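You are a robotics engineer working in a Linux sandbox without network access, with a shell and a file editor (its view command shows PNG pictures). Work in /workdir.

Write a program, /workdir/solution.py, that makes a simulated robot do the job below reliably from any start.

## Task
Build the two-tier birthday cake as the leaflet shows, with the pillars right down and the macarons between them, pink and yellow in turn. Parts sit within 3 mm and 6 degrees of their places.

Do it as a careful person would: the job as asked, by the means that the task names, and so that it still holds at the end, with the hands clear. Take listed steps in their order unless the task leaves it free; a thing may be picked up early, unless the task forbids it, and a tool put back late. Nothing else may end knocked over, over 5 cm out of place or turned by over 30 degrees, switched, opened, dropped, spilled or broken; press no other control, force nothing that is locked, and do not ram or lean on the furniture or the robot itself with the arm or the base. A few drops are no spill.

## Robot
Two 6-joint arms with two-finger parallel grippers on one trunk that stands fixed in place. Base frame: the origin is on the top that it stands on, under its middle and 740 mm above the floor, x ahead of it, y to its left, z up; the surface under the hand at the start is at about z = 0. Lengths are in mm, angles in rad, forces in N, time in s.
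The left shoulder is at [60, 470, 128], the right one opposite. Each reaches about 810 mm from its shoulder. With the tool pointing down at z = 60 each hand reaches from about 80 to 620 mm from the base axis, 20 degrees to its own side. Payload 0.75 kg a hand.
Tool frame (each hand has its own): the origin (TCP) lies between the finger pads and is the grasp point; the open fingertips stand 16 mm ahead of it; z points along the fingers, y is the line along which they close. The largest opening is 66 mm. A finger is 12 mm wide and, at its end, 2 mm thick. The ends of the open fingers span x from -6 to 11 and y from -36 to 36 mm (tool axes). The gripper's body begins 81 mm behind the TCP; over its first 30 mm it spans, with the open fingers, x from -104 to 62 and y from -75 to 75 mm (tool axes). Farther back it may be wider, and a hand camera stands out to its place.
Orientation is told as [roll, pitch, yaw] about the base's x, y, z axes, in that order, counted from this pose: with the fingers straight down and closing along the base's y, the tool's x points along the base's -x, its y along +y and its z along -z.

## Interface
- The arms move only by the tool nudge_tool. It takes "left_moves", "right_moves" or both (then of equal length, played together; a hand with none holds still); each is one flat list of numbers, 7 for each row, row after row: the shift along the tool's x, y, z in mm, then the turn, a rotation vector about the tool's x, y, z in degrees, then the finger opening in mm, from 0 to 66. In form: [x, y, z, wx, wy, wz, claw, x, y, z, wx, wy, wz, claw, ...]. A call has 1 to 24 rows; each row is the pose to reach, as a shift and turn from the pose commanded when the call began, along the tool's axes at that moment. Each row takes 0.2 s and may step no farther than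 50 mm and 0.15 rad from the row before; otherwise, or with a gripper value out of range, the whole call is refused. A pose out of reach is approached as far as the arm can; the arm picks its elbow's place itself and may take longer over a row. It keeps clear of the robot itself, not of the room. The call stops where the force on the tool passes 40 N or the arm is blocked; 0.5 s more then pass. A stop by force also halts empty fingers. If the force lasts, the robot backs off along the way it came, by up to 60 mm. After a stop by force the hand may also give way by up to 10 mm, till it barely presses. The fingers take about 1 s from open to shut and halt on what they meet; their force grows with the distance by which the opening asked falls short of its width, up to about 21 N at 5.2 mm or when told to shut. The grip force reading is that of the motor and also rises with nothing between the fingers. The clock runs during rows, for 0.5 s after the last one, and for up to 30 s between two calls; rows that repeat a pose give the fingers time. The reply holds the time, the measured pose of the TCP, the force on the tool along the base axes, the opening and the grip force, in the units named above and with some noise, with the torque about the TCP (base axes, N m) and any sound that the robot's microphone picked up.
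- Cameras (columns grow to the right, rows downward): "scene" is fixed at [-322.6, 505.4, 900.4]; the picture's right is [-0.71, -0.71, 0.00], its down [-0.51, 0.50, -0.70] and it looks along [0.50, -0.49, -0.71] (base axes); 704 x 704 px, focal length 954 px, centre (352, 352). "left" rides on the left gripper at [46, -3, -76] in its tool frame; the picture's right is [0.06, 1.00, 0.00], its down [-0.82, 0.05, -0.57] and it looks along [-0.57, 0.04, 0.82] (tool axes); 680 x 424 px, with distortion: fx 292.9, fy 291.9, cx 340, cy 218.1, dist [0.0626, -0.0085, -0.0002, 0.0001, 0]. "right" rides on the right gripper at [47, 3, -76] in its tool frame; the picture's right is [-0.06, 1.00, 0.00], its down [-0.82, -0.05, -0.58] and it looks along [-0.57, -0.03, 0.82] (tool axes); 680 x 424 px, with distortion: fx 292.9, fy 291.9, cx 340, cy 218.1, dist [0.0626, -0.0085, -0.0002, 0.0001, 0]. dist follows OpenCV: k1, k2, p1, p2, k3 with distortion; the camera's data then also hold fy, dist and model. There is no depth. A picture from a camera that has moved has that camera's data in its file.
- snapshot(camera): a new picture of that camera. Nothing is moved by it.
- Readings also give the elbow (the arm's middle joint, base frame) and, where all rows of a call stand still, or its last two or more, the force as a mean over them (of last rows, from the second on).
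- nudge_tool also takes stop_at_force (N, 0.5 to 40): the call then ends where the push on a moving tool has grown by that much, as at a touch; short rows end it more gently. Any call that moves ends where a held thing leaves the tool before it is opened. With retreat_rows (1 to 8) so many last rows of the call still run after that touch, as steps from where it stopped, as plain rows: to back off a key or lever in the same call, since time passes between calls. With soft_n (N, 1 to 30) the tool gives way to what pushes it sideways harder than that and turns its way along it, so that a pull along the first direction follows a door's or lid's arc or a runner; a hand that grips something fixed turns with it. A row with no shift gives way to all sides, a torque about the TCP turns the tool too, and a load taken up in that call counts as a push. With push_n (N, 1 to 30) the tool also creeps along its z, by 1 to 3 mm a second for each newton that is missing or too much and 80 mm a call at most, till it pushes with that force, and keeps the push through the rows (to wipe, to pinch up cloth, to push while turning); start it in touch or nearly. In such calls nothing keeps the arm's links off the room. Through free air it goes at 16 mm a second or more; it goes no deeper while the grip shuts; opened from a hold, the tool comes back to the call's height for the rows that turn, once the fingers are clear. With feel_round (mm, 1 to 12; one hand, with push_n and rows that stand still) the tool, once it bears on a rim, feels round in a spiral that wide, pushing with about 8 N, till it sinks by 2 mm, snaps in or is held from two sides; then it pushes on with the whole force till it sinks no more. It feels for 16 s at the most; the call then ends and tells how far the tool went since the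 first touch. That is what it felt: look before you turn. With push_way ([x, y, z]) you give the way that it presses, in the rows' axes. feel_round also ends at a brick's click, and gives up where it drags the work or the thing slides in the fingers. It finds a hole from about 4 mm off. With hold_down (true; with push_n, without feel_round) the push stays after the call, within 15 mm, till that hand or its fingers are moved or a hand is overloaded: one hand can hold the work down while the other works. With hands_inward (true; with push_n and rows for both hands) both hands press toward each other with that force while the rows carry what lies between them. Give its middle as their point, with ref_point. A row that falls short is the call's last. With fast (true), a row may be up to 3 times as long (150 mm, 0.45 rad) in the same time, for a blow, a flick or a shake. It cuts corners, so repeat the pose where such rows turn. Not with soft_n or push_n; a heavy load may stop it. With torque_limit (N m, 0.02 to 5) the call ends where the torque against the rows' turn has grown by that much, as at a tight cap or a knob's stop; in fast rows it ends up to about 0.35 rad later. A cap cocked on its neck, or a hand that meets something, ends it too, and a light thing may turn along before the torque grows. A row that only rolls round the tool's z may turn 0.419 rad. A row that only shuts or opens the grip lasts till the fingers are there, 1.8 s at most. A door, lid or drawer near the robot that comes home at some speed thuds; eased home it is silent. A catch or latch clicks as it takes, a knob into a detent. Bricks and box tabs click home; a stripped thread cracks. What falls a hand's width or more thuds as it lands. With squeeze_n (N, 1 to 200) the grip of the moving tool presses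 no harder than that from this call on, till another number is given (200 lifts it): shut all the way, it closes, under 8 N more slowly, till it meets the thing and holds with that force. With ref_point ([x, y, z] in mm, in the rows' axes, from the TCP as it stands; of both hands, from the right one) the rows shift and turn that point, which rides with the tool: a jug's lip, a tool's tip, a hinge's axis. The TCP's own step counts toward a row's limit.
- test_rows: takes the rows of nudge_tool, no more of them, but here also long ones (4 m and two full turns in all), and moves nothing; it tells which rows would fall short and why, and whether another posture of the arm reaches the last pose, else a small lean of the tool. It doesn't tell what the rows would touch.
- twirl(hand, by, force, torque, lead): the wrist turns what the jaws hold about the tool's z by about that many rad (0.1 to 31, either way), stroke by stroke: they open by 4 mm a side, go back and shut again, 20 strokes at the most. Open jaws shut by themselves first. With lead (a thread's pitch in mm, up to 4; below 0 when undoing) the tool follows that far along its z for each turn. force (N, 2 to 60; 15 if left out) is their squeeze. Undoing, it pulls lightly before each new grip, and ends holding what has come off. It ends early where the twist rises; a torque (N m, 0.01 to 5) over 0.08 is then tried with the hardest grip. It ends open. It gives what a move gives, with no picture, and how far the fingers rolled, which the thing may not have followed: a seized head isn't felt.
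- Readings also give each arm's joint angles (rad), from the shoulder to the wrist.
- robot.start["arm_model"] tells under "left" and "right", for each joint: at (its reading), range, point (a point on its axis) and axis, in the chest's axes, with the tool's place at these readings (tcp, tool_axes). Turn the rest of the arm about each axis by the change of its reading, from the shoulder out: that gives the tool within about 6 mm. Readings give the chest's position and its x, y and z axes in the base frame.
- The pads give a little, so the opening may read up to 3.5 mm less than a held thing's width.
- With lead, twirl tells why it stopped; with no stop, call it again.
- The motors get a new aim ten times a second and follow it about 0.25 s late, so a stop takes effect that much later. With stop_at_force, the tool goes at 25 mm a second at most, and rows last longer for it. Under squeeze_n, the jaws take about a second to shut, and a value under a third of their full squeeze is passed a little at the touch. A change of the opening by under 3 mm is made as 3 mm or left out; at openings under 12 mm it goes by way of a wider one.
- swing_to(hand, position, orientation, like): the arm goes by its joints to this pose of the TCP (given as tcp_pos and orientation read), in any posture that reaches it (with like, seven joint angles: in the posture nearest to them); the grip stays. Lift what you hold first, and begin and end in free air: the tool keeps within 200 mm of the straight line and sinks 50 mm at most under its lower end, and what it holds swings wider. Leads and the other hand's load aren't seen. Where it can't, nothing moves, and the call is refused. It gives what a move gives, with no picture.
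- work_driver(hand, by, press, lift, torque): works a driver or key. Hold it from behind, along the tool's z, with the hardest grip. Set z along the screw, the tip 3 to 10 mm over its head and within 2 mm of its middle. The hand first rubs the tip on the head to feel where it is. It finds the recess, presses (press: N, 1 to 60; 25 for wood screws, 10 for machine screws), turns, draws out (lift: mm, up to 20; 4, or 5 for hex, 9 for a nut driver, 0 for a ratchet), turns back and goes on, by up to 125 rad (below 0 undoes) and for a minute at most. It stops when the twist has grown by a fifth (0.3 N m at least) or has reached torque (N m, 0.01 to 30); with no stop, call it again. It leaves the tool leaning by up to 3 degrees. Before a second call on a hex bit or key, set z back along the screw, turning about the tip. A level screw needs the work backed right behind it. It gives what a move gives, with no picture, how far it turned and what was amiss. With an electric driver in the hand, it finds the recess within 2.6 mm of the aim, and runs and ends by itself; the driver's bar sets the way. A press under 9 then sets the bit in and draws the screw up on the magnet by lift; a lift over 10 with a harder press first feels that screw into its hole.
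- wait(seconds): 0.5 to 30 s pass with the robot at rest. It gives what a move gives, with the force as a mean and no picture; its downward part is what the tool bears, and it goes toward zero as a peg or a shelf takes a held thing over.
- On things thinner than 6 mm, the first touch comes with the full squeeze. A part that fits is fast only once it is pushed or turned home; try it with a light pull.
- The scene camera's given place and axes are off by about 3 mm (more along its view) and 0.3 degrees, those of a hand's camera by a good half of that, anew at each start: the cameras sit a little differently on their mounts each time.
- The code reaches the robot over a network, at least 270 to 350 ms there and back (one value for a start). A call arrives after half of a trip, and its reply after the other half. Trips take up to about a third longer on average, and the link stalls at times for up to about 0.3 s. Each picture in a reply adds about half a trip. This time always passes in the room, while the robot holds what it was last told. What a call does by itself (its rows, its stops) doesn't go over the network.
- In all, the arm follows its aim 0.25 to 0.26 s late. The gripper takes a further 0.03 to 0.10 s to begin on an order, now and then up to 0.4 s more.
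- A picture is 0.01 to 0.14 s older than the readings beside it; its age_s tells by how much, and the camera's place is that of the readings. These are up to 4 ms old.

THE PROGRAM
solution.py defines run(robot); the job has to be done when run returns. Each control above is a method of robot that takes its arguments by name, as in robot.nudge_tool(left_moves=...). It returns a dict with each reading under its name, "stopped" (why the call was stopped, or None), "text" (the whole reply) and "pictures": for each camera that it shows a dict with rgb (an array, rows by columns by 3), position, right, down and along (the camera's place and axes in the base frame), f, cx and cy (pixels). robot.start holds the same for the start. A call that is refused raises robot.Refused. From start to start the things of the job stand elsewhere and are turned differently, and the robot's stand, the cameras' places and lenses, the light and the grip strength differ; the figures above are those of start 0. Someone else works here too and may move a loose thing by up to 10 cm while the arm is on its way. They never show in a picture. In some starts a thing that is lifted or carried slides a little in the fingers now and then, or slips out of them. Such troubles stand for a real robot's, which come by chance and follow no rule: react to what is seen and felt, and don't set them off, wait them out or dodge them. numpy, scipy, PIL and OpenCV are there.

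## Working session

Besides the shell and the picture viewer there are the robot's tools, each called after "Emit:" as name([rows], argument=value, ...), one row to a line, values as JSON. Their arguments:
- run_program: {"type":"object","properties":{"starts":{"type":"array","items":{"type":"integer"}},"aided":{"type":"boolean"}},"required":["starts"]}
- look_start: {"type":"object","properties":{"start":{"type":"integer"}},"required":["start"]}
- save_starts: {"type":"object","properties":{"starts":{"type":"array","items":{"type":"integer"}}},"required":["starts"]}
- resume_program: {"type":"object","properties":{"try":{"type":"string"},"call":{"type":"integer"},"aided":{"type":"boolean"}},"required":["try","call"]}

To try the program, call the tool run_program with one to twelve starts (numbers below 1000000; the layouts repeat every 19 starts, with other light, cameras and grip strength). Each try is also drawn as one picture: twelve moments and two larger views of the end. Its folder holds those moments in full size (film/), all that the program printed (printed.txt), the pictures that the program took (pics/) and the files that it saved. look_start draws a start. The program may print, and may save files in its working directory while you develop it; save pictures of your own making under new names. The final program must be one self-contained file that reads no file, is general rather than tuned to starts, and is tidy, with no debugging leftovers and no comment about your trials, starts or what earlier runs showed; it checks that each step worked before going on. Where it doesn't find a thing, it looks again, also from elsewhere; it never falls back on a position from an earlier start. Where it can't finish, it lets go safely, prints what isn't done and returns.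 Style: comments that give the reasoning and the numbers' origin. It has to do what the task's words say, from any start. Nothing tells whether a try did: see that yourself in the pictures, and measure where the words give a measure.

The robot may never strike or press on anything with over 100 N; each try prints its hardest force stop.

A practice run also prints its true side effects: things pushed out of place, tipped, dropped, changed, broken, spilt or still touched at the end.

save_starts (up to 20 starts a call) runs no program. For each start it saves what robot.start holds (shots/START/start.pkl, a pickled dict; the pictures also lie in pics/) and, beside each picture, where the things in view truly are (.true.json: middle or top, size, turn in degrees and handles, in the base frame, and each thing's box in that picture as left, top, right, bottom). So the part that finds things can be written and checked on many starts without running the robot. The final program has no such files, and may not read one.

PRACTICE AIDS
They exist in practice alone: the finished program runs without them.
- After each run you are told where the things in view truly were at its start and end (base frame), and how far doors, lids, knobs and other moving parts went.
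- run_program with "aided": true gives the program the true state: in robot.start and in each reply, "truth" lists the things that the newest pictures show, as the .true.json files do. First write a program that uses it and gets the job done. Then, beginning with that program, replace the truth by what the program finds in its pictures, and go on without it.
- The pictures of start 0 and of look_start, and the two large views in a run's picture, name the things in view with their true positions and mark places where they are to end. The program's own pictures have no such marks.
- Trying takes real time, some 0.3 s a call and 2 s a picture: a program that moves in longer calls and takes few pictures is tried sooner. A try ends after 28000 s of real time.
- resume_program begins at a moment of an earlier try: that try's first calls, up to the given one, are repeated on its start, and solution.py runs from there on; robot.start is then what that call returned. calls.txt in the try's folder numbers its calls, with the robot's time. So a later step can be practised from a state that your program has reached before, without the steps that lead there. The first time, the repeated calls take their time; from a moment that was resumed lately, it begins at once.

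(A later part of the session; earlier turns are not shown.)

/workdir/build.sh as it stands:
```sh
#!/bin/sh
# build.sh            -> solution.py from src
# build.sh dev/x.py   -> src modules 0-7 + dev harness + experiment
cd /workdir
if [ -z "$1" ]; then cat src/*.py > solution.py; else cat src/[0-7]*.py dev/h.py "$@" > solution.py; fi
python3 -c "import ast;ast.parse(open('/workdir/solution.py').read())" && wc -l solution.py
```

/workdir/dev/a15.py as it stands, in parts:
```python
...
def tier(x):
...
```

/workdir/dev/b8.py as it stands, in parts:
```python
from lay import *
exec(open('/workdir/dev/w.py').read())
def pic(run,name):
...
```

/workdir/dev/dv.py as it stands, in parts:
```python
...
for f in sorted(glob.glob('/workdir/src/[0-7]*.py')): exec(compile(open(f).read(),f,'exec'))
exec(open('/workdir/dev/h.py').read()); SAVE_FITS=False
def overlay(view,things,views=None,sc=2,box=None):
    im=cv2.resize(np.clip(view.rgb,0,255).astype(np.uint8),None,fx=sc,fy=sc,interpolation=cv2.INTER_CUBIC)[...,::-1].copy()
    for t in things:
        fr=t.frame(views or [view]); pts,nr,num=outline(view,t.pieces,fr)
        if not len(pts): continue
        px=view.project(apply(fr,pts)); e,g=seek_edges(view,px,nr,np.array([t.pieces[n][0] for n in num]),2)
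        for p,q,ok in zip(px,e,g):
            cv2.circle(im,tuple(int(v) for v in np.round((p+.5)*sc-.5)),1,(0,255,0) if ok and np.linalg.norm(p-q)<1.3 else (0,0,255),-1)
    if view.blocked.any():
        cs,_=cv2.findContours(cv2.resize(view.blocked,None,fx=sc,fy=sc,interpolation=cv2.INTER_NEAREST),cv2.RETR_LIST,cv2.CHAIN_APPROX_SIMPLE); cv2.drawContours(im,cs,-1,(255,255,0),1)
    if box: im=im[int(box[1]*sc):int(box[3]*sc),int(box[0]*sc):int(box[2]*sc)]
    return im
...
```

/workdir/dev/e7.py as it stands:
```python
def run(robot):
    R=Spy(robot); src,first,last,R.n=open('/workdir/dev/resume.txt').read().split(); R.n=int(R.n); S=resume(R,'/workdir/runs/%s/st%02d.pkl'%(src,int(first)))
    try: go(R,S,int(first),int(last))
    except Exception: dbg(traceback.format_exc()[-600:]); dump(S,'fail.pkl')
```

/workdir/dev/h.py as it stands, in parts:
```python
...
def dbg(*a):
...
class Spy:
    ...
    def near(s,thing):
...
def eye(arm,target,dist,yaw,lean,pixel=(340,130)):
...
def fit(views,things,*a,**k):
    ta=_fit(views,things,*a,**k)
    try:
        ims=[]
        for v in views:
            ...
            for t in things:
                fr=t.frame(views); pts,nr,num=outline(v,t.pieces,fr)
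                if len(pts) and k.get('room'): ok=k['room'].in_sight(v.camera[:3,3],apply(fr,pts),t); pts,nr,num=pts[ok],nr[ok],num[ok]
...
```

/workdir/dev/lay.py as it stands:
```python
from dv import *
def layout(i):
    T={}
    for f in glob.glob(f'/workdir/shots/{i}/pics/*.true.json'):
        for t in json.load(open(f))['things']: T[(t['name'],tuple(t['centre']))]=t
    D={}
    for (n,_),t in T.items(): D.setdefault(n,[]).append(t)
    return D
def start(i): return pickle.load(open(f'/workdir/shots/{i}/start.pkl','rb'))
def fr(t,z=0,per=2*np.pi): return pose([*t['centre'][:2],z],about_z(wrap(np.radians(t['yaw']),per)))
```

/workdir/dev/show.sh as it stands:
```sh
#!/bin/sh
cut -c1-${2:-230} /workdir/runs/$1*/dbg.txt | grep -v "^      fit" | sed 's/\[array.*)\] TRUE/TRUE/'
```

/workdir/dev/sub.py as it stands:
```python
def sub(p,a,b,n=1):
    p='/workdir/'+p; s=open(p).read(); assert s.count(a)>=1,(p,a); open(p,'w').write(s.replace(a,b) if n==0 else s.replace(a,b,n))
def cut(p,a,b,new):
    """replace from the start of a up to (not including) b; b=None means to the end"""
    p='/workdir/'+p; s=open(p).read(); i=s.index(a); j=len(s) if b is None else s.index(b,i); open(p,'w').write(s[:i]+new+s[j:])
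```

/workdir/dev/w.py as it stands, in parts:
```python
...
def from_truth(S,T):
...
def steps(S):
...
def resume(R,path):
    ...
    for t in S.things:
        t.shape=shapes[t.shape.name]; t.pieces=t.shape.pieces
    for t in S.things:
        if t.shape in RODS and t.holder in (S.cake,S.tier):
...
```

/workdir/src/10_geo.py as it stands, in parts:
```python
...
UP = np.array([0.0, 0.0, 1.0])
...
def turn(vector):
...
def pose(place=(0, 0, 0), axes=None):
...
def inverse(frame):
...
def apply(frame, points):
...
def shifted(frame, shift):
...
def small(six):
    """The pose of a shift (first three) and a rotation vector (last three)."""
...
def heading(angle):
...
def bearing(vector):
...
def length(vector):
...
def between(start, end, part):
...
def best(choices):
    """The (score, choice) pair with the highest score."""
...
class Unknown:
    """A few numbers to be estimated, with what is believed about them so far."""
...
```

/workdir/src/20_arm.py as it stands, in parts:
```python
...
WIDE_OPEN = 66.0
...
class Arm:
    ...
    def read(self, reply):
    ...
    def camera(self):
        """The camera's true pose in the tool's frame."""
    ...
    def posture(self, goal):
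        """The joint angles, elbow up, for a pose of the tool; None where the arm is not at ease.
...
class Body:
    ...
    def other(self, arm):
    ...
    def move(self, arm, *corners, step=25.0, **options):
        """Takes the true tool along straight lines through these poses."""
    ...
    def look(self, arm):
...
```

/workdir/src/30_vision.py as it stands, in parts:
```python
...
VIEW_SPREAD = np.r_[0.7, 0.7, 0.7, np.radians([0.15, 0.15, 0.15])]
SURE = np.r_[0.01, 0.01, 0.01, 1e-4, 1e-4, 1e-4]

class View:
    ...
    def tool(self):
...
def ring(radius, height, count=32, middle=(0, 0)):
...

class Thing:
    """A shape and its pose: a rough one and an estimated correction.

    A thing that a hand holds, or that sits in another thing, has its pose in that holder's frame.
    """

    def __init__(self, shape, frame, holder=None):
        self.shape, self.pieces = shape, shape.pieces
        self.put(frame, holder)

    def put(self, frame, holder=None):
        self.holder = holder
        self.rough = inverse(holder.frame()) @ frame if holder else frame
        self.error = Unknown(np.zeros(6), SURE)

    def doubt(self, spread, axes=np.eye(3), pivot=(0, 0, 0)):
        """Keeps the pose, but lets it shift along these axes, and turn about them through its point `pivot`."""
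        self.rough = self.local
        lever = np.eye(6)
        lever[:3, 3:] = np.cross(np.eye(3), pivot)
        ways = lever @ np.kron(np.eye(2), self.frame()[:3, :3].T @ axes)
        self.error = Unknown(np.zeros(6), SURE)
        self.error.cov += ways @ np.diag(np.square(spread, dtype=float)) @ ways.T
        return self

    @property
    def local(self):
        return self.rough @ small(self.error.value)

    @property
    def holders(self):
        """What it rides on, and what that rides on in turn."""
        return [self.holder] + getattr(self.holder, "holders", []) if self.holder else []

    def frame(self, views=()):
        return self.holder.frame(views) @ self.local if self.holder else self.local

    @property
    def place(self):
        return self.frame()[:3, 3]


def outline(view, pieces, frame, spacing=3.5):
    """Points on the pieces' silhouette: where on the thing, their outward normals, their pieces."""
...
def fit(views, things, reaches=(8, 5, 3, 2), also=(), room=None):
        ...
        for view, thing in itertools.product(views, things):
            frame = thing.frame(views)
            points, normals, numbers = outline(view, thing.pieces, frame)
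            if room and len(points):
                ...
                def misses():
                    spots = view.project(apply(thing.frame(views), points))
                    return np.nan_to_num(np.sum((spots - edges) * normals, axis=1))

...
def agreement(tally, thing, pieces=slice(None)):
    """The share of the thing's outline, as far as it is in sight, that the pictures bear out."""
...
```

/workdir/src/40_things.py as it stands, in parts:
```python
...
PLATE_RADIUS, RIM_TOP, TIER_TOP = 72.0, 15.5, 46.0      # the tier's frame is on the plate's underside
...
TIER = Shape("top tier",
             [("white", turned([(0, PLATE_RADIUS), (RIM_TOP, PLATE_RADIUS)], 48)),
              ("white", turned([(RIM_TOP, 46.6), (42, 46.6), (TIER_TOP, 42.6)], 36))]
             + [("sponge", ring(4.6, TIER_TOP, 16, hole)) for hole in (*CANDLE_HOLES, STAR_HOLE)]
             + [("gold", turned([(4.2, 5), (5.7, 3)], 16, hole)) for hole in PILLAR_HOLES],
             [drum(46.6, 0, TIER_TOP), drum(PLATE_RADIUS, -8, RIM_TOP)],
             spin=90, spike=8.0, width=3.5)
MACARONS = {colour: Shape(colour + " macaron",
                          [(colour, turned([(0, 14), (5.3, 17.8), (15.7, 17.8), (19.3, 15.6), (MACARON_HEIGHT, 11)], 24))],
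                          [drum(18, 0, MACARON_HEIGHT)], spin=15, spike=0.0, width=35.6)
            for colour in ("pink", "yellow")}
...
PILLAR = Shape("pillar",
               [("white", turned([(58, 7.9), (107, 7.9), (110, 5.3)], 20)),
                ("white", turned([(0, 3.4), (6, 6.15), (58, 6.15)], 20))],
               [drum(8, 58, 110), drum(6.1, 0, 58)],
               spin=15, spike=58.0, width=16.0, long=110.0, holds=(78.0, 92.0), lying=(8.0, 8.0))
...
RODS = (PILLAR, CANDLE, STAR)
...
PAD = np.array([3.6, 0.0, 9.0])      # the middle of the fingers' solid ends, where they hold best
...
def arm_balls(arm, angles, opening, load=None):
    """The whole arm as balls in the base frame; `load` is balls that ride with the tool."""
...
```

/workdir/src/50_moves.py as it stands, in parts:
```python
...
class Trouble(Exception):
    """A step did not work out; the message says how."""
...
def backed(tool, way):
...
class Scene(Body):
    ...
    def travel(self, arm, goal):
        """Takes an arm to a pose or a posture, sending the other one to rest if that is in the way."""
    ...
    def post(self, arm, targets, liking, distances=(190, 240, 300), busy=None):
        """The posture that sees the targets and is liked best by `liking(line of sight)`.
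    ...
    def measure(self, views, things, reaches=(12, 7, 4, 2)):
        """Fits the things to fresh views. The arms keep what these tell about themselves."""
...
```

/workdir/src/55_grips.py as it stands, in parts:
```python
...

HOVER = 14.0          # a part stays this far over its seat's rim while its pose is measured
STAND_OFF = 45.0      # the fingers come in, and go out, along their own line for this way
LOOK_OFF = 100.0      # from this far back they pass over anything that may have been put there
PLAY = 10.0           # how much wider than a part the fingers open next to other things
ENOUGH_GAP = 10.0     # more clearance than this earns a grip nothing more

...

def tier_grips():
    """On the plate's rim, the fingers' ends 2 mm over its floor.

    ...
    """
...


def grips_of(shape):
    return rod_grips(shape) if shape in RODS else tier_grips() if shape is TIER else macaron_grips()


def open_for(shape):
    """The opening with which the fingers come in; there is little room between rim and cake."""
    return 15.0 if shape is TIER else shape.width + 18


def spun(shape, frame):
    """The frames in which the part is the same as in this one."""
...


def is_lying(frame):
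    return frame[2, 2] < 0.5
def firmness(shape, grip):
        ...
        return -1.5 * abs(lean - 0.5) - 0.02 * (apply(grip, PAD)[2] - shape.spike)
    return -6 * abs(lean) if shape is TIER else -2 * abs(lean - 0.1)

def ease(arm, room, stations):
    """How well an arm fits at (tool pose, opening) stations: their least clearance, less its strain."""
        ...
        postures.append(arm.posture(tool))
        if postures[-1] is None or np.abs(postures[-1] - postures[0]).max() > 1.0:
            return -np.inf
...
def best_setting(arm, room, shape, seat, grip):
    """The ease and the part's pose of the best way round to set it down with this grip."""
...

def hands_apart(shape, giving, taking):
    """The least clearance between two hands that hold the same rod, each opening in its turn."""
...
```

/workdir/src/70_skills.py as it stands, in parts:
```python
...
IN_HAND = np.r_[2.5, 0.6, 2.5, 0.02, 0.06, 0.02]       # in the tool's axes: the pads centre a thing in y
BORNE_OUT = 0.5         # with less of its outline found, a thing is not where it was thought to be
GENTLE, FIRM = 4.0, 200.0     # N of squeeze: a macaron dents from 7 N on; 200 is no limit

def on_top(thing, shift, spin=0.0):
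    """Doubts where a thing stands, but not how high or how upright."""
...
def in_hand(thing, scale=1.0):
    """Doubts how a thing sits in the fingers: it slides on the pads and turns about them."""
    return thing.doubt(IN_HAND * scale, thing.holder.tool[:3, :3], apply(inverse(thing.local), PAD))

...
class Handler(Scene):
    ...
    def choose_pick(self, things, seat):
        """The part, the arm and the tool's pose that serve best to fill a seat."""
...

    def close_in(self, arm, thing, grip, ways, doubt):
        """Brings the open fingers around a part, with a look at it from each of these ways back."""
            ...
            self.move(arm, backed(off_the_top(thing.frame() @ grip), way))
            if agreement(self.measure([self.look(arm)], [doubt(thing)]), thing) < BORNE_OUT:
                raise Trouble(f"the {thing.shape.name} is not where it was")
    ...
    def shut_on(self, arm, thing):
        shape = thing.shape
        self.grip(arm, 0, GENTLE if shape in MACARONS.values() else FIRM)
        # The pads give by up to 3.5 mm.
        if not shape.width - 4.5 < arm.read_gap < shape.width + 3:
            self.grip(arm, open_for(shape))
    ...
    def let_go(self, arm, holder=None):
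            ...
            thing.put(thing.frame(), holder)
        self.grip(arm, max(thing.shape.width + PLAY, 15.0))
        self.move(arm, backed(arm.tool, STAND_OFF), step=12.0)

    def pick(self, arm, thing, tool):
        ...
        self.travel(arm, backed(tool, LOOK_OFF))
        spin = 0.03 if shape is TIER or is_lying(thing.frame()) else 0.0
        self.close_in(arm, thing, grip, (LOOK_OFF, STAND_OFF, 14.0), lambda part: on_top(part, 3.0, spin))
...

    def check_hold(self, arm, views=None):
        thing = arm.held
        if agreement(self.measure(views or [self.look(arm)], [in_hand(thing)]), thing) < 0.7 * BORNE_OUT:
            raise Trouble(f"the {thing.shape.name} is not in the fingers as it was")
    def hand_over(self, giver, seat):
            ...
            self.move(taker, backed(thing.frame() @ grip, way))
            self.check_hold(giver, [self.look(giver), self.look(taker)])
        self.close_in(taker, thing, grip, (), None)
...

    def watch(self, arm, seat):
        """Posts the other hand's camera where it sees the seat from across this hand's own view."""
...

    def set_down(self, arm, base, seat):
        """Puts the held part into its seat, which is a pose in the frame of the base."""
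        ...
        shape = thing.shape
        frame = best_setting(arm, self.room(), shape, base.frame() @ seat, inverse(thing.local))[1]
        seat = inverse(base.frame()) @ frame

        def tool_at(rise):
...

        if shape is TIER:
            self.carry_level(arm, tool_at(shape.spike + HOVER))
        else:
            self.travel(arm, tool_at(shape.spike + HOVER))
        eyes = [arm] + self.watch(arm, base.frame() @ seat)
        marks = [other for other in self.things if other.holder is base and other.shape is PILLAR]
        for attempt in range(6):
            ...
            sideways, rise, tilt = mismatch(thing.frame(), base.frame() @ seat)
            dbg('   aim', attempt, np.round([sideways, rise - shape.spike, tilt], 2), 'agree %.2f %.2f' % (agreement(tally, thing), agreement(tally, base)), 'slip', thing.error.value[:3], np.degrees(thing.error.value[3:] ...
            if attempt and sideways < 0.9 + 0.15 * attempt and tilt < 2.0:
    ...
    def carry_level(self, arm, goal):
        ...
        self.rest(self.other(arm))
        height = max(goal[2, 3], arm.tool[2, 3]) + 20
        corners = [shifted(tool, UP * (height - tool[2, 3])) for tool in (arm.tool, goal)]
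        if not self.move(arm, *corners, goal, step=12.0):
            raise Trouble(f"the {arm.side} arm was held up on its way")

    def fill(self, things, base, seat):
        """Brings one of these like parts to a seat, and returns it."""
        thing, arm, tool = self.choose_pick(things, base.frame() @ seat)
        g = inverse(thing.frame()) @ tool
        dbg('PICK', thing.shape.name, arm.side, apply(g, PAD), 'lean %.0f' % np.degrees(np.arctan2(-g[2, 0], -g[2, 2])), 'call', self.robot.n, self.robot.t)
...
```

```bash
cd /workdir; dev/show.sh 020 260 | sed 's/np.float64//g; s/\[144.0, 144.0, 54.0\]//'
```

```text
[ 318.17 -212.79   50.  ]
[ 318.31 -213.37   50.  ]
at n 265 t 414.9 F [0.  1.1 0.4] gap 27.8 tool [ 318.82 -284.71   58.5 ] pitch 24.9 [315.0, -212.0, 69.0]  tilt 0 yaw -92.0 [315.0, -212.0, 25.0] ['right_gripper_force: 0.1']
      -> [((0.7), (1.02)), ((0.64), (1.0)), ((0.63), (0.98))] [ 317.99 -211.75   50.34] [0.14 0.01]
open up8 n 269 t 419.6 F [ 0.4 -0.2  0.3] gap 21.0 tool [ 320.09 -284.1    65.11] pitch 20.1 [315.0, -212.0, 70.0]  tilt 1 yaw -92.0 [315.0, -212.0, 25.0] ['right_gripper_force: 0.2']
      -> [((0.81), (0.98)), ((0.8), (1.0)), ((0.75), (0.96))] [ 318.26 -210.34   53.14] [-0.09  0.66]
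open up14 n 273 t 423.9 F [ 0.6 -0.1 -0.1] gap 21.0 tool [ 319.33 -283.24   71.16] pitch 14.2 [315.0, -209.0, 72.0]  tilt 5 yaw -92.0 [315.0, -212.0, 25.0] ['right_gripper_force: 0.4']
      -> [((0.67), (1.0)), ((0.66), (1.02)), ((0.62), (0.98))] [ 318.14 -209.48   54.59] [0.21 4.56]
open up16 n 277 t 427.9 F [-1.2 -0.6 -0.2] gap 21.0 tool [ 320.73 -279.97   73.14] pitch 10.2 [316.0, -205.0, 72.0]  tilt 6 yaw -91.0 [315.0, -212.0, 25.0] ['right_gripper_force: 0.1']
      -> [((0.59), (1.02)), ((0.55), (0.96)), ((0.55), (0.98))] [ 319.31 -209.86   53.16] [0.3 7.3]
shut n 281 t 431.8 F [-0.4  0.1 -0.3] gap 12.5 tool [ 320.73 -279.25   72.72] pitch 9.9 [316.0, -203.0, 73.0]  tilt 8 yaw -91.0 [315.0, -212.0, 25.0] ['right_gripper_force: 2.6']
      -> [((0.53), (0.88)), ((0.49), (0.86)), ((0.47), (0.82))] [ 319.47 -209.25   54.19] [-0.04  9.19]
up22 n 285 t 435.6 F [ 1.2  0.2 -0.6] gap 13.0 tool [ 317.73 -279.59   78.19] pitch 6.4 [314.0, -204.0, 75.0]  tilt 12 yaw -92.0 [315.0, -212.0, 25.0] ['right_gripper_force: 4.7']
      -> [((0.36), (0.76)), ((0.35), (0.74)), ((0.24), (1.02))] [ 318.66 -214.52   60.77] [1.35 2.18]
up35 n 289 t 439.6 F [-1.   0.6 -1.3] gap 14.8 tool [ 318.98 -278.96   90.98] pitch 0.4 [315.0, -204.0, 87.0]  tilt 13 yaw -91.0 [315.0, -212.0, 25.0] ['right_gripper_force: 5.5']
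      -> [((0.28), (1.0)), ((0.26), (1.02)), ((0.23), (0.98))] [ 319.48 -214.89   72.31] [1.99 0.87]
  wait n 293 t 457.3 F [ 0.  -0.5 -2.6] gap 14.8 tool [ 321.18 -279.46   91.5 ] pitch 0.3 [317.0, -205.0, 88.0]  tilt 13 yaw -92.0 [315.0, -212.0, 25.0] ['right_gripper_force: 5.4']
      -> [((0.32), (0.98)), ((0.31), (1.02)), ((0.29), (0.76))] [ 321.36 -215.78   70.55] [1.49 3.06]
  wait n 296 t 474.5 F [-0.5 -0.3 -3. ] gap 14.8 tool [ 321.88 -279.56   91.41] pitch 0.3 [318.0, -205.0, 88.0]  tilt 13 yaw -92.0 [315.0, -212.0, 25.0] ['right_gripper_force: 5.2']
      -> [((0.25), (0.76)), ((0.24), (0.82)), ((0.24), (0.84))] [ 320.95 -215.21   70.77] [1.97 3.48]
down n 302 t 485.6 F [-0.4  0.1 -2.1] gap 12.2 tool [ 320.42 -279.17   58.64] pitch 24.7 [316.0, -209.0, 69.0]  tilt 0 yaw -92.0 [315.0, -212.0, 25.0] ['right_gripper_force: 2.3']
      -> [((0.64), (1.02)), ((0.6), (1.0)), ((0.53), (0.98))] [ 319.44 -210.76   49.3 ] [0.19 0.52]
open n 305 t 488.4 F [ 0.9 -0.2 -1.1] gap 28.2 tool [ 321.63 -279.27   58.76] pitch 24.9 [316.0, -209.0, 69.0]  tilt 0 yaw -92.0 [315.0, -212.0, 25.0] ['right_gripper_force: 0.0']
      -> [((0.65), (1.02)), ((0.61), (1.0)), ((0.54), (0.98))] [ 319.45 -210.69   49.24] [0.17 0.38]
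off n 309 t 498.8 F [ 0.1  0.4 -2.2] gap 28.2 tool [ 319.16 -342.67   89.59] pitch 24.4 [316.0, -209.0, 69.0]  tilt 0 yaw -92.0 [315.0, -212.0, 25.0] ['right_gripper_force: 0.0']
      -> [((0.69), (1.02)), ((0.68), (1.0)), ((0.63), (0.98))] [ 319.52 -210.62   49.2 ] [0.2  0.26]
[ 319.93 -209.66   50.  ]
[ 319.8  -210.09   50.  ]
at n 319 t 509.6 F [-2.2 -0.9  0.9] gap 28.2 tool [ 320.26 -280.93   58.47] pitch 24.9 [316.0, -209.0, 69.0]  tilt 0 yaw -92.0 [315.0, -212.0, 25.0] ['right_gripper_force: 0.0']
      -> [((0.69), (1.02)), ((0.65), (1.0)), ((0.54), (0.98))] [ 319.49 -208.27   50.28] [ 0.03 -0.11]
open up8 n 323 t 514.7 F [ 0.8  0.4 -0.2] gap 21.5 tool [ 319.93 -281.     66.08] pitch 20.2 [316.0, -208.0, 70.0]  tilt 2 yaw -93.0 [315.0, -212.0, 25.0] ['right_gripper_force: 0.0']
      -> [((0.75), (1.0)), ((0.73), (0.98)), ((0.68), (1.02))] [ 319.37 -206.86   52.68] [-0.23  1.4 ]
open up14 n 327 t 519.2 F [-0.7 -0.1  0.2] gap 21.5 tool [ 320.56 -279.42   71.43] pitch 13.9 [317.0, -205.0, 72.0]  tilt 5 yaw -92.0 [315.0, -212.0, 25.0] ['right_gripper_force: 0.9']
      -> [((0.65), (1.02)), ((0.57), (1.0)), ((0.55), (0.98))] [ 319.62 -208.14   52.87] [0.37 5.68]
open up16 n 331 t 523.2 F [-0.8 -0.9  0.8] gap 21.5 tool [ 320.96 -276.24   73.59] pitch 9.9 [317.0, -203.0, 73.0]  tilt 7 yaw -92.0 [316.0, -212.0, 25.0] ['right_gripper_force: 0.4']
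      -> [((0.6), (1.02)), ((0.58), (1.0)), ((0.57), (0.98))] [ 319.85 -207.51   53.61] [0.31 8.02]
shut n 335 t 526.7 F [-0.8 -0.5 -0.8] gap 12.8 tool [ 321.26 -275.83   73.49] pitch 9.8 [317.0, -202.0, 73.0]  tilt 9 yaw -92.0 [316.0, -212.0, 25.0] ['right_gripper_force: 4.0']
      -> [((0.68), (0.9)), ((0.65), (0.88)), ((0.63), (0.86))] [ 319.63 -206.67   53.62] [ 0.39 10.41]
up22 n 339 t 531.3 F [-1.7  0.8 -1.2] gap 12.5 tool [ 320.57 -275.96   78.28] pitch 6.3 [316.0, -201.0, 74.0]  tilt 13 yaw -92.0 [316.0, -212.0, 25.0] ['right_gripper_force: 6.6']
      -> [((0.38), (0.74)), ((0.36), (0.76)), ((0.33), (0.78))] [ 320.54 -210.63   60.15] [1.11 4.03]
up35 n 343 t 535.6 F [-0.4  1.1 -1.6] gap 13.0 tool [ 319.91 -276.02   91.85] pitch 0.4 [316.0, -201.0, 93.0]  tilt 9 yaw -92.0 [316.0, -212.0, 25.0] ['right_gripper_force: 7.5']
      -> [((0.38), (0.78)), ((0.37), (0.8)), ((0.36), (0.74))] [ 320.92 -210.85   76.74] [0.54 3.21]
  wait n 347 t 553.4 F [ 0.  -0.5 -2. ] gap 13.0 tool [ 320.91 -276.32   92.16] pitch 0.2 [317.0, -201.0, 93.0]  tilt 9 yaw -92.0 [316.0, -212.0, 25.0] ['right_gripper_force: 7.3']
      -> [((0.39), (1.0)), ((0.38), (1.02)), ((0.36), (0.74))] [ 322.22 -208.66   75.82] [2.63 1.99]
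  wait n 350 t 570.5 F [-0.1  0.1 -2.2] gap 13.0 tool [ 321.11 -276.52   91.96] pitch 0.2 [317.0, -201.0, 93.0]  tilt 9 yaw -92.0 [316.0, -212.0, 25.0] ['right_gripper_force: 7.7']
      -> [((0.36), (0.74)), ((0.35), (0.76)), ((0.35), (0.78))] [ 322.17 -209.79   76.61] [0.99 4.25]
down n 356 t 581.5 F [-1.3 -1.7  1.2] gap 11.8 tool [ 320.96 -276.08   60.54] pitch 24.9 [311.0, -207.0, 74.0]  tilt 8 yaw -89.0 [316.0, -213.0, 25.0] ['right_gripper_force: 2.7']
      -> [((0.44), (0.94)), ((0.43), (0.9)), ((0.43), (0.92))] [ 319.4  -209.19   50.17] [-4.17 -0.09]
open n 359 t 584.1 F [ 0.  -0.8 -0.7] gap 27.8 tool [ 321.16 -276.49   59.84] pitch 25.1 [313.0, -204.0, 72.0]  tilt 6 yaw -88.0 [316.0, -213.0, 25.0] ['right_gripper_force: 0.5']
      -> [((0.62), (1.02)), ((0.57), (1.0)), ((0.56), (0.98))] [ 319.42 -209.99   50.62] [-4.33  5.09]
off n 363 t 594.3 F [ 0.3 -0.3 -0.6] gap 27.8 tool [ 318.9  -339.39   91.9 ] pitch 25.0 [316.0, -212.0, 69.0]  tilt 0 yaw -88.0 [316.0, -213.0, 25.0] ['right_gripper_force: 0.0']
      -> [((0.84), (0.98)), ((0.84), (1.0)), ((0.83), (0.96))] [ 319.48 -208.83   52.12] [-0.43 -0.52]
```

```bash
cd /workdir
cat > /tmp/ed.py <<'EOF'
import sys; sys.path.insert(0,'/workdir/dev')
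from sub import *
cut('src/30_vision.py','class Thing:','def outline(','''class Thing:
    """A shape and its pose: a rough one and an estimated correction.

    A thing that a hand holds, or that sits in another thing, has its pose in that holder's frame.
    The correction's seventh number is the share by which the thing is squashed along its z.
    """

    def __init__(self, shape, frame, holder=None):
        self.shape, self.pieces = shape, shape.pieces
        self.put(frame, holder)

    def put(self, frame, holder=None, squash=0.0):
        self.holder = holder
        self.rough = inverse(holder.frame()) @ frame if holder else frame
        self.error = Unknown(np.r_[np.zeros(6), squash], SURE)

    def doubt(self, spread, axes=np.eye(3), pivot=(0, 0, 0)):
        """Keeps the pose, but lets it shift along these axes, and turn about them through its point `pivot`."""
        self.rough, squash = self.local, self.error.value[6]
        lever = np.eye(6)
        lever[:3, 3:] = np.cross(np.eye(3), pivot)
        ways = lever @ np.kron(np.eye(2), self.frame()[:3, :3].T @ axes)
        self.error = Unknown(np.r_[np.zeros(6), squash], np.r_[SURE[:6], 0.04 if squash > 0.01 else SURE[6]])
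        self.error.cov[:6, :6] += ways @ np.diag(np.square(spread, dtype=float)) @ ways.T
        return self

    @property
    def local(self):
        return self.rough @ small(self.error.value[:6])

    @property
    def holders(self):
        """What it rides on, and what that rides on in turn."""
        return [self.holder] + getattr(self.holder, "holders", []) if self.holder else []

    def frame(self, views=()):
        return self.holder.frame(views) @ self.local if self.holder else self.local

    def drawn(self, views=()):
        """Its frame, flattened by the squash, which leaves the level 8 mm up in place."""
        squash = self.error.value[6]
        return self.frame(views) @ pose(UP * 8 * squash, np.diag([1, 1, 1 - squash]))

    @property
    def place(self):
        return self.frame()[:3, 3]


''')
sub('src/30_vision.py','SURE = np.r_[0.01, 0.01, 0.01, 1e-4, 1e-4, 1e-4]','SURE = np.r_[0.01, 0.01, 0.01, 1e-4, 1e-4, 1e-4, 1e-4]')
sub('src/30_vision.py','frame = thing.frame(views)\n','frame = thing.drawn(views)\n')
sub('src/30_vision.py','apply(thing.frame(views), points)','apply(thing.drawn(views), points)')
sub('dev/h.py','fr=t.frame(views)','fr=t.drawn(views)'); sub('dev/dv.py','fr=t.frame(views or [view])','fr=t.drawn(views or [view])')
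sub('dev/w.py',"t.shape=shapes[t.shape.name]; t.pieces=t.shape.pieces","t.shape=shapes[t.shape.name]; t.pieces=t.shape.pieces\n        if len(t.error.value)==6: t.rough=t.local; t.error=Unknown(np.zeros(7),SURE)")
sub('src/40_things.py','spin=90, spike=8.0, width=3.5)','spin=90, spike=8.0, width=RIM_TOP)')
cut('src/55_grips.py','def tier_grips','def grips_of','''def plate_grips():
    """From the side, between two sockets: one finger under the plate, the other on its rim.

    The tier is soft. Pinching the upright rim would bear its weight on a lever of a few mm and crush
    it; this way the lever is the depth of the grip, and the fingers press with about 7 N.
    """
    grips = []
    for way, roll in itertools.product(np.radians((0, -15, 15)), (1, -1)):
        ahead = heading(way)
        axes = np.transpose([roll * np.cross(UP, ahead), roll * UP, ahead])
        grips.append(pose(UP * RIM_TOP / 2 - ahead * (PLATE_RADIUS - 1.75) - axes @ RIM_IN_HAND, axes))
    return grips


def lifting(level):
    """The tool's poses that take the plate off its ring, for the level pose that would hold it there.

    Held level, the hand's rail would be in the work top. So it starts dipped, and comes level as it
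    rises; the rim rolls 3 mm deeper into the fingers meanwhile.
    """
    rim, across = apply(level, RIM_IN_HAND), np.cross(UP, level[:3, 2])
    tools = []
    for rise, dip in ((0, 20), (6, 17), (12, 13), (18, 9), (26, 5), (36, 0), (50, 0)):
        axes = turn(across * np.radians(dip)) @ level[:3, :3]
        tools.append(pose(rim + UP * rise - axes @ (RIM_IN_HAND + [0, 0, 3]), axes))
    return tools


def level_way(start, goal):
    """Corners that lead up, across and down."""
    height = max(start[2, 3], goal[2, 3]) + 12
    return [shifted(tool, UP * (height - tool[2, 3])) for tool in (start, goal)] + [goal]


''')
sub('src/55_grips.py','ENOUGH_GAP = 10.0 ','RIM_IN_HAND = np.array([PAD[0], 0, -2.4])      # 19 mm deep: the upper finger ends 4.6 mm from the cake\nENOUGH_GAP = 10.0 ')
sub('src/55_grips.py','tier_grips() if','plate_grips() if')
cut('src/55_grips.py','def open_for','def spun','''def open_for(shape):
    """The opening with which the fingers come in."""
    return shape.width + (12 if shape is TIER else 18)


''')
sub('src/55_grips.py','''def is_lying''','''def nearest(frames, frame):
    return max(frames, key=lambda other: np.trace(other[:3, :3].T @ frame[:3, :3]))


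def is_lying''')
sub('src/55_grips.py','return -6 * abs(lean) if shape is TIER else -2 * abs(lean - 0.1)','return -2 * abs(lean - 0.1)')
sub('src/55_grips.py','np.abs(postures[-1] - postures[0]).max() > 1.0','np.abs(postures[-1] - postures[-2:][0]).max() > 1.0')
sub('src/55_grips.py','''def hands_apart''','''def best_carrying(arm, room, frame, seat):
    """The ease and the grip with which an arm best takes the tier from this pose to its seat."""
    choices = []
    for grip in plate_grips():
        for start in spun(TIER, frame):
            lift, end = lifting(start @ grip), nearest(spun(TIER, seat), start) @ grip
            high, over, _ = level_way(lift[-1], shifted(end, UP * (TIER.spike + HOVER)))
            tools = [backed(lift[0], LOOK_OFF), lift[0], lift[-1], *(between(high, over, k / 4) for k in range(5)),
                     end, backed(end, STAND_OFF)]
            score = ease(arm, room, [(tool, open_for(TIER)) for tool in tools]) - 4 * abs(grip[1, 2])
            choices.append((score, inverse(frame) @ start @ grip))
    return best(choices)


def hands_apart''')
EOF
python3 /tmp/ed.py
cat > dev/b7.py <<'EOF'
from lay import *
exec(open('/workdir/dev/w.py').read())
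class Rb: pass
for i in range(19):
    r=Rb(); r.start=start(i); S=Handler(r); from_truth(S,layout(i)); arm=S.right; S.star=None
    for things,base,seat in steps(S)[:8]:
        c=[t for t in things if t.holder is not base]
        if c: c[0].put(base.frame()@seat,base)
    room=S.room([S.tier]); t0=time.time()
    for arm in S.arms:
        e,g=best_carrying(arm,room,S.tier.frame(),S.cake.frame()@pose(UP*122))
        if g is not None: t=S.tier.frame()@g; print(i,arm.side,'%.1f'%e,'way %.0f (%.0f) roll %d'%(np.degrees(bearing(t[:3,2])),np.degrees(bearing(g[:3,2])),t[2,1]),arm.posture(lifting(t)[0]),'%.1fs'%(time.time()-t0))
    print('     ',{k:[(t['centre'][:2],t['yaw']) for t in v] for k,v in layout(i).items() if not any(w in k for w in('macaron','pillar','candle','small','blue','riser','lid'))})
EOF
cd dev; python3 b7.py
```

```text
      {'gold star topper': [([211.0, 407.0], 178.0)]}
1 left 5.0 way -27 (-15) roll 1 [ 1.45  0.96  1.04 -1.45  0.91  0.28] 0.1s
1 right 5.3 way 78 (90) roll 1 [ 0.09  0.25  2.5   1.71  1.13 -1.16] 0.2s
      {'gold star topper': [([440.0, 256.0], -166.0)]}
2 right 5.5 way 70 (90) roll 1 [-0.6   0.32  2.36  1.19  1.37 -1.11] 0.1s
      {'gold star topper': [([491.0, -70.0], 39.0)]}
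3 right 5.2 way 103 (105) roll 1 [ 0.02  0.38  2.24  1.22  1.37 -1.04] 0.2s
      {'gold star topper': [([433.0, 282.0], -87.0)]}
4 right 5.5 way 109 (90) roll 1 [-0.11  0.54  1.89  1.01  1.57 -0.95] 0.1s
      {'gold star topper': [([304.0, 435.0], -116.0)]}
5 right 5.5 way 87 (90) roll 1 [-0.16  0.19  2.63  1.35  1.27 -1.24] 0.1s
      {'gold star topper': [([393.0, 118.0], -39.0)], 'cake leaflet': [([544.0, -50.0], -89.0)]}
6 right 5.3 way 84 (90) roll 1 [-0.26  0.36  2.26  1.26  1.34 -1.05] 0.1s
      {}
7 right 5.5 way 110 (90) roll 1 [ 0.15  0.47  2.05  1.2   1.4  -0.95] 0.1s
      {'gold star topper': [([429.0, 378.0], -177.0)]}
8 left 4.9 way -38 (-15) roll 1 [ 1.46  1.08  0.8  -1.39  0.76  0.08] 0.0s
8 right 5.2 way 67 (90) roll 1 [-0.18  0.14  2.76  1.7   1.18 -1.31] 0.1s
      {'gold star topper': [([268.0, 311.0], 163.0)]}
9 left 5.2 way -22 (15) roll 1 [ 1.42  1.09  0.78 -1.34  0.98  0.13] 0.0s
9 right 5.3 way -37 (-0) roll 1 [ 1.3   0.63  1.7  -1.07  1.58 -2.31] 0.1s
      {'gold star topper': [([475.0, 270.0], 174.0)]}
10 right 5.5 way 82 (90) roll 1 [-0.23  0.32  2.35  1.33  1.3  -1.08] 0.1s
      {'gold star topper': [([312.0, 287.0], -124.0)]}
11 right 5.1 way 99 (75) roll 1 [-0.06  0.41  2.17  1.2   1.39 -1.01] 0.1s
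      {'gold star topper': [([140.0, 244.0], 14.0)]}
12 right 5.6 way 91 (90) roll 1 [-0.29  0.44  2.09  1.13  1.45 -1.  ] 0.2s
      {'gold star topper': [([388.0, 296.0], 58.0)]}
13 right 5.5 way 83 (90) roll 1 [-0.33  0.36  2.26  1.22  1.37 -1.06] 0.1s
      {'gold star topper': [([127.0, 231.0], 136.0)]}
14 right 2.2 way 81 (105) roll 1 [-0.64  0.17  2.68  1.02  1.37 -1.31] 0.1s
      {'gold star topper': [([342.0, 265.0], -38.0)], 'cake leaflet': [([479.0, 13.0], -98.0)]}
15 right 5.6 way 102 (90) roll 1 [-0.16  0.51  1.95  1.07  1.52 -0.95] 0.1s
      {'gold star topper': [([241.0, 415.0], -135.0)], 'cake leaflet': [([605.0, 0.0], -91.0)]}
16 right 5.3 way 86 (105) roll 1 [-0.38  0.19  2.64  1.17  1.33 -1.26] 0.1s
      {'gold star topper': [([367.0, 378.0], 21.0)]}
17 right 5.3 way 77 (90) roll 1 [ 0.05  0.39  2.21  1.62  1.13 -0.99] 0.1s
      {'gold star topper': [([315.0, 476.0], 84.0)]}
18 right 5.5 way 87 (90) roll 1 [-0.2   0.16  2.7   1.33  1.28 -1.28] 0.2s
      {'gold star topper': [([94.0, 310.0], -118.0)], 'cake leaflet': [([494.0, 95.0], -93.0)]}
```

```bash
cd /workdir; cat > /tmp/ed.py <<'EOF'
import sys; sys.path.insert(0,'/workdir/dev')
from sub import *
sub('src/55_grips.py','end, backed(end, STAND_OFF)]','end, backed(end, OFF_THE_PLATE)]')
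sub('src/55_grips.py','ENOUGH_GAP = 10.0 ','OFF_THE_PLATE = 26.0\nENOUGH_GAP = 10.0 ')
EOF
python3 /tmp/ed.py; cd dev; python3 b7.py | grep -v "{" | head -30; python3 - <<'EOF'
from lay import *
for i in (0,5,14): print({k:[(t['centre'][:2],t['yaw']) for t in v] for k,v in layout(i).items() if any(w in k for w in('macaron','small','blue','riser'))})
EOF
```

```text
0 right 4.5 way -1 (15) roll -1 [ 1.67  0.18  2.65 -1.35  1.27  1.25] 0.1s
1 left 5.0 way -27 (-15) roll 1 [ 1.45  0.96  1.04 -1.45  0.91  0.28] 0.0s
1 right 5.3 way 78 (90) roll 1 [ 0.09  0.25  2.5   1.71  1.13 -1.16] 0.1s
2 right 5.5 way 70 (90) roll 1 [-0.6   0.32  2.36  1.19  1.37 -1.11] 0.1s
3 right 5.2 way -17 (-15) roll -1 [ 1.54  0.41  2.16 -1.16  1.42  1.02] 0.1s
4 right 5.5 way 109 (90) roll 1 [-0.11  0.54  1.89  1.01  1.57 -0.95] 0.1s
5 right 5.5 way 87 (90) roll 1 [-0.16  0.19  2.63  1.35  1.27 -1.24] 0.1s
6 right 5.3 way 84 (90) roll 1 [-0.26  0.36  2.26  1.26  1.34 -1.05] 0.2s
7 right 5.5 way 110 (90) roll 1 [ 0.15  0.47  2.05  1.2   1.4  -0.95] 0.1s
8 left 4.9 way -38 (-15) roll 1 [ 1.46  1.08  0.8  -1.39  0.76  0.08] 0.0s
8 right 5.2 way 67 (90) roll 1 [-0.18  0.14  2.76  1.7   1.18 -1.31] 0.2s
9 left 5.2 way -22 (15) roll 1 [ 1.42  1.09  0.78 -1.34  0.98  0.13] 0.1s
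9 right 5.3 way -37 (-0) roll 1 [ 1.3   0.63  1.7  -1.07  1.58 -2.31] 0.2s
10 right 5.5 way 82 (90) roll 1 [-0.23  0.32  2.35  1.33  1.3  -1.08] 0.2s
11 right 5.5 way 114 (90) roll 1 [ 0.    0.54  1.91  1.03  1.56 -0.94] 0.1s
12 right 5.6 way 91 (90) roll 1 [-0.29  0.44  2.09  1.13  1.45 -1.  ] 0.2s
13 right 5.5 way 83 (90) roll 1 [-0.33  0.36  2.26  1.22  1.37 -1.06] 0.2s
14 right 2.2 way 81 (105) roll 1 [-0.64  0.17  2.68  1.02  1.37 -1.31] 0.1s
15 right 5.6 way 102 (90) roll 1 [-0.16  0.51  1.95  1.07  1.52 -0.95] 0.1s
16 right 5.3 way 86 (105) roll 1 [-0.38  0.19  2.64  1.17  1.33 -1.26] 0.1s
17 right 5.3 way 77 (90) roll 1 [ 0.05  0.39  2.21  1.62  1.13 -0.99] 0.1s
18 right 5.5 way 87 (90) roll 1 [-0.2   0.16  2.7   1.33  1.28 -1.28] 0.2s
{'large blue cake': [([265.0, -46.0], -90.0)], 'pink macaron': [([67.0, -107.0], -16.0), ([261.0, -478.0], -76.0)], 'yellow macaron': [([204.0, -205.0], -86.0), ([214.0, -386.0], 76.0)], 'small white cake': [([299.0, -274.0], -106.0)]}
{'large blue cake': [([223.0, 12.0], -90.0)], 'pink macaron': [([119.0, -168.0], -81.0), ([61.0, -297.0], -10.0)], 'yellow macaron': [([236.0, -153.0], 92.0), ([289.0, -360.0], -66.0)], 'small white cake': [([277.0, -246.0], -93.0)]}
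{'large blue cake': [([203.0, -37.0], -95.0)], 'pink macaron': [([-1.0, -113.0], 38.0), ([139.0, -298.0], -95.0)], 'yellow macaron': [([219.0, -240.0], -93.0), ([62.0, -284.0], 136.0)], 'small white cake': [([253.0, -330.0], -114.0)]}
```

```bash
cd /workdir; cat > /tmp/ed.py <<'EOF'
import sys; sys.path.insert(0,'/workdir/dev')
from sub import *
P='src/70_skills.py'
sub(P,'GENTLE, FIRM = 4.0, 200.0     # N of squeeze: a macaron dents from 7 N on; 200 is no limit','''GENTLE, FIRM = 4.0, 200.0     # N of squeeze: cake and macarons dent from 7 N on; 200 is no limit
CARRIED_SQUASH = 0.19   # the tier is this much lower while it hangs in the fingers, and springs back''')
sub(P,'''self.grip(arm, 0, GENTLE if shape in MACARONS.values() else FIRM)
        # The pads give by up to 3.5 mm.
        if not shape.width - 4.5 <''','''self.grip(arm, 0, FIRM if shape in RODS else GENTLE + 1 if shape is TIER else GENTLE)
        # The pads give by up to 3.5 mm, and the fingers stand wider behind their ends.
        if not shape.width - 6.5 <''')
sub(P,'''        self.grip(arm, max(thing.shape.width + PLAY, 15.0))
        self.move(arm, backed(arm.tool, STAND_OFF), step=12.0)
''','''        self.grip(arm, thing.shape.width + PLAY)
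        self.move(arm, backed(arm.tool, OFF_THE_PLATE if thing.shape is TIER else STAND_OFF), step=12.0)
''')
sub(P,'spin = 0.03 if shape is TIER or is_lying','spin = 0.03 if is_lying')
sub(P,'''    def check_hold(''','''    def pick_tier(self, seat):
        tier = self.tier
        room = self.room([tier])
        choices = [(best_carrying(arm, room, tier.frame(), seat), arm) for arm in self.arms]
        (score, grip), arm = max(choices, key=lambda choice: choice[0][0] - 0.005 * length(choice[1].shoulder - tier.place))
        if grip is None:
            raise Trouble("neither hand can bring the top tier to its place")
        dbg('PICK tier',arm.side,score,np.degrees(bearing(grip[:3,2])),grip[2,1],'call', self.robot.n, self.robot.t)
        lift = lifting(tier.frame() @ grip)
        dipped = inverse(tier.frame()) @ lift[0]
        eyes = [arm] + self.watch(arm, [backed(lift[0], LOOK_OFF), lift[0], lift[-1]], tier.place + UP * 60)
        arm.opening = open_for(TIER)
        self.travel(arm, backed(lift[0], 70))
        self.close_in(arm, tier, dipped, (70, 30), lambda part: on_top(part, 3.0, 0.03), eyes)
        self.shut_on(arm, tier)
        if not self.move(arm, *lifting(tier.frame() @ grip)[1:], step=6.0):
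            raise Trouble("the top tier did not come up")
        tier.put(arm.tool @ inverse(grip), arm, CARRIED_SQUASH)
        self.check_hold(arm, eyes)
        dbg('   held', tier.error.value[:3], np.degrees(tier.error.value[3:6]), tier.error.value[6], 'gap', arm.read_gap, self.robot.near(tier))
        return arm

    def check_hold(''')
sub(P,'''    def check_hold(self, arm, views=None):
        thing = arm.held
        if agreement(self.measure(views or [self.look(arm)], [in_hand(thing)]), thing)''','''    def check_hold(self, arm, eyes=()):
        thing = arm.held
        if agreement(self.measure([self.look(eye) for eye in eyes or [arm]], [in_hand(thing)]), thing)''')
sub(P,'self.check_hold(giver, [self.look(giver), self.look(taker)])','self.check_hold(giver, self.arms)')
sub(P,'def close_in(self, arm, thing, grip, ways, doubt):','def close_in(self, arm, thing, grip, ways, doubt, eyes=()):')
sub(P,'self.measure([self.look(arm)], [doubt(thing)])','self.measure([self.look(eye) for eye in eyes or [arm]], [doubt(thing)])')
sub(P,'''    return thing.doubt(IN_HAND * scale,''','''    droop = np.r_[0, 0, 0, 0.05, 0, 0] * (thing.shape is TIER)
    return thing.doubt(IN_HAND * scale + droop,''')
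cut(P,'    def watch(','    def set_down','''    def watch(self, arm, tools, targets):
        """Posts the other hand's camera where it sees the targets from across this hand's own view.

        This hand will go through these poses meanwhile. Returns the helper in a list, if there is one.
        """
        helper, targets = self.other(arm), np.atleast_2d(targets)
        postures = [angles for angles in map(arm.posture, tools) if angles is not None]
        busy = np.vstack([arm_balls(arm, angles, open_for(arm.held.shape) if arm.held else 30) for angles in postures])
        own = heading(bearing(targets[0] - apply(tools[-1], arm.camera[:3, 3])))
        angles = self.post(helper, targets, lambda sight: 2 * abs(np.cross(sight, own)[2]) - 2 * abs(sight[2] + 0.6),
                           (150, 190, 240, 300, 380), busy)
        if angles is None:
            return []
        helper.opening = WIDE_OPEN
        self.travel(helper, angles)
        return [helper]

''')
sub(P,'''        frame = best_setting(arm, self.room(), shape, base.frame() @ seat, inverse(thing.local))[1]
''','''        if shape is TIER:
            frame = nearest(spun(shape, base.frame() @ seat), thing.frame())
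        else:
            frame = best_setting(arm, self.room(), shape, base.frame() @ seat, inverse(thing.local))[1]
''')
sub(P,'''        eyes = [arm] + self.watch(arm, base.frame() @ seat)
''','''        rim = apply(frame, UP * shape.spike)
        if shape in RODS:
            targets = [rim + UP * 5, rim + UP * (HOVER + 5)]
        else:
            targets = rim + np.vstack([[0, 0, 0], ring(18, 0, 6)]) + UP * (TIER_TOP + HOVER if shape is TIER else 25)
        eyes = [arm] + self.watch(arm, [tool_at(shape.spike + HOVER), tool_at(0)], targets)
''')
cut(P,'''        height = max(goal[2, 3], arm.tool''','''            raise Trouble(f"the {arm.side} arm was held up on its way")

    def fill''','''        if not self.move(arm, *level_way(arm.tool, goal), step=12.0):
''')
sub(P,'''        thing, arm, tool = self.choose_pick(things, base.frame() @ seat)
''','''        if things[0].shape is TIER:
            return self.set_down(self.pick_tier(base.frame() @ seat), base, seat)
        thing, arm, tool = self.choose_pick(things, base.frame() @ seat)
''')
sub(P,'np.degrees(thing.error.value[3:])','np.degrees(thing.error.value[3:6])',0)
sub(P,"other.shape is PILLAR]","other.shape in RODS]")
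sub('src/55_grips.py','HOVER = 14.0 ','HOVER = 14.0 ')
EOF
python3 /tmp/ed.py; echo "012_start3 8 14 251" > dev/resume.txt; ./build.sh dev/w.py dev/e7.py
```

```text
1667 solution.py
```

Emit:
resume_program(try="012_start3", call=251, aided=true)

```text
start 3: the program ran to its end; ended at 437 s after 20 calls; force stops 0; side effects: tc upper is still touched; picture: runs/021_start3/film.png
truly, at the start (base frame, mm): large blue cake middle [328.0, 19.0, 35.0], turned -87.0 degrees; white cake pillar middle [191.0, 356.0, 59.0], turned -99.0 degrees; white cake pillar middle [184.0, 312.0, 59.0], turned -99.0 degrees; white cake pillar middle [176.0, 267.0, 59.0], turned -99.0 degrees; white cake pillar middle [169.0, 223.0, 59.0], turned -99.0 degrees; pink macaron middle [94.0, -97.0, 11.0], turned -152.0 degrees; yellow macaron middle [136.0, -255.0, 11.0], turned -123.0 degrees; pink macaron middle [268.0, -364.0, 11.0], turned -86.0 degrees; yellow macaron middle [210.0, -200.0, 11.0], turned -115.0 degrees; small white cake middle [315.0, -212.0, 69.0], turned -92.0 degrees; red candle middle [290.0, 344.0, 45.0], turned -90.0 degrees; red candle middle [291.0, 304.0, 45.0], turned -90.0 degrees; red candle middle [291.0, 224.0, 45.0], turned -90.0 degrees; red candle middle [291.0, 184.0, 45.0], turned -90.0 degrees; gold star topper middle [433.0, 282.0, 6.0], turned -87.0 degrees; steel riser ring middle [315.0, -212.0, 25.0], turned -92.0 degrees
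truly, at the end (base frame, mm): large blue cake middle [328.0, 19.0, 35.0], turned -87.0 degrees; white cake pillar middle [369.0, -19.0, 67.0], turned -88.0 degrees; white cake pillar middle [290.0, -22.0, 67.0], turned -102.0 degrees; white cake pillar middle [365.0, 61.0, 67.0], turned -42.0 degrees; white cake pillar middle [286.0, 57.0, 67.0], turned -28.0 degrees; pink macaron middle [324.0, 90.0, 81.0], turned -144.0 degrees; yellow macaron middle [398.0, 24.0, 81.0], turned 4.0 degrees; yellow macaron middle [258.0, 15.0, 81.0], turned -12.0 degrees; small white cake middle [328.0, 22.0, 154.0], turned -85.0 degrees; red candle middle [291.0, 304.0, 45.0], turned -90.0 degrees; red candle middle [291.0, 224.0, 45.0], turned -90.0 degrees; red candle middle [291.0, 184.0, 45.0], turned -90.0 degrees; gold star topper middle [433.0, 282.0, 6.0], turned -87.0 degrees; candle block middle [291.0, 264.0, 13.0], turned -90.0 degrees; steel riser ring middle [315.0, -211.0, 25.0], turned -91.0 degrees; pillar block middle [179.0, 289.0, 18.0], turned -100.0 degrees
```

```bash
cd /workdir; cut -c1-220 runs/021*/dbg.txt | sed 's/\[array.*)\] TRUE/TRUE/'
```

```text
=== STEP 8 call 251 t 393.9 real 2
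PICK tier right 8.296941850826423 -14.999999999999998 -1.0 call 251 393.9
      fit001 top tier 0.64
      fit002 top tier 0.72
      fit003 top tier 0.45
   held [ 1.09 -0.9  -2.93] [ 2.95  2.27 -0.82] 0.1921951851566517 gap 12.0 TRUE [316.0, -213.0, 110.0] tilt 5 yaw -91.0 est-true [ 2.9 -3.4  2. ]
      fit004 large cake 0.00 top tier 0.76 pillar 0.92 pillar 0.62 pillar 0.67 pillar 0.00
,S,int(first),int(last))
         ~~^^^^^^^^^^^^^^^^^^^^^^^^^^
  File "solution.py", line 1651, in go
    S.fill([t for t in things if t.holder is not base],base,seat)
    ~~~~~~^^^^^^^^^^^^^^^^^^^^^^^^^^^^^^^^^^^^^^^^^^^^^^^^^^^^^^^
  File "solution.py", line 1546, in fill
    return self.set_down(self.pick_tier(base.frame() @ seat), base, seat)
           ~~~~~~~~~~~~~^^^^^^^^^^^^^^^^^^^^^^^^^^^^^^^^^^^^^^^^^^^^^^^^^
  File "solution.py", line 1508, in set_down
    raise Trouble(f"the {shape.name} or its place is not as it was")
<run_path>.Trouble: the top tier or its place is not as it was
```

```bash
cd /workdir; python3 dev/fits.py 021 2 0.75 1 2 3 4
```

```text
(no output)
```

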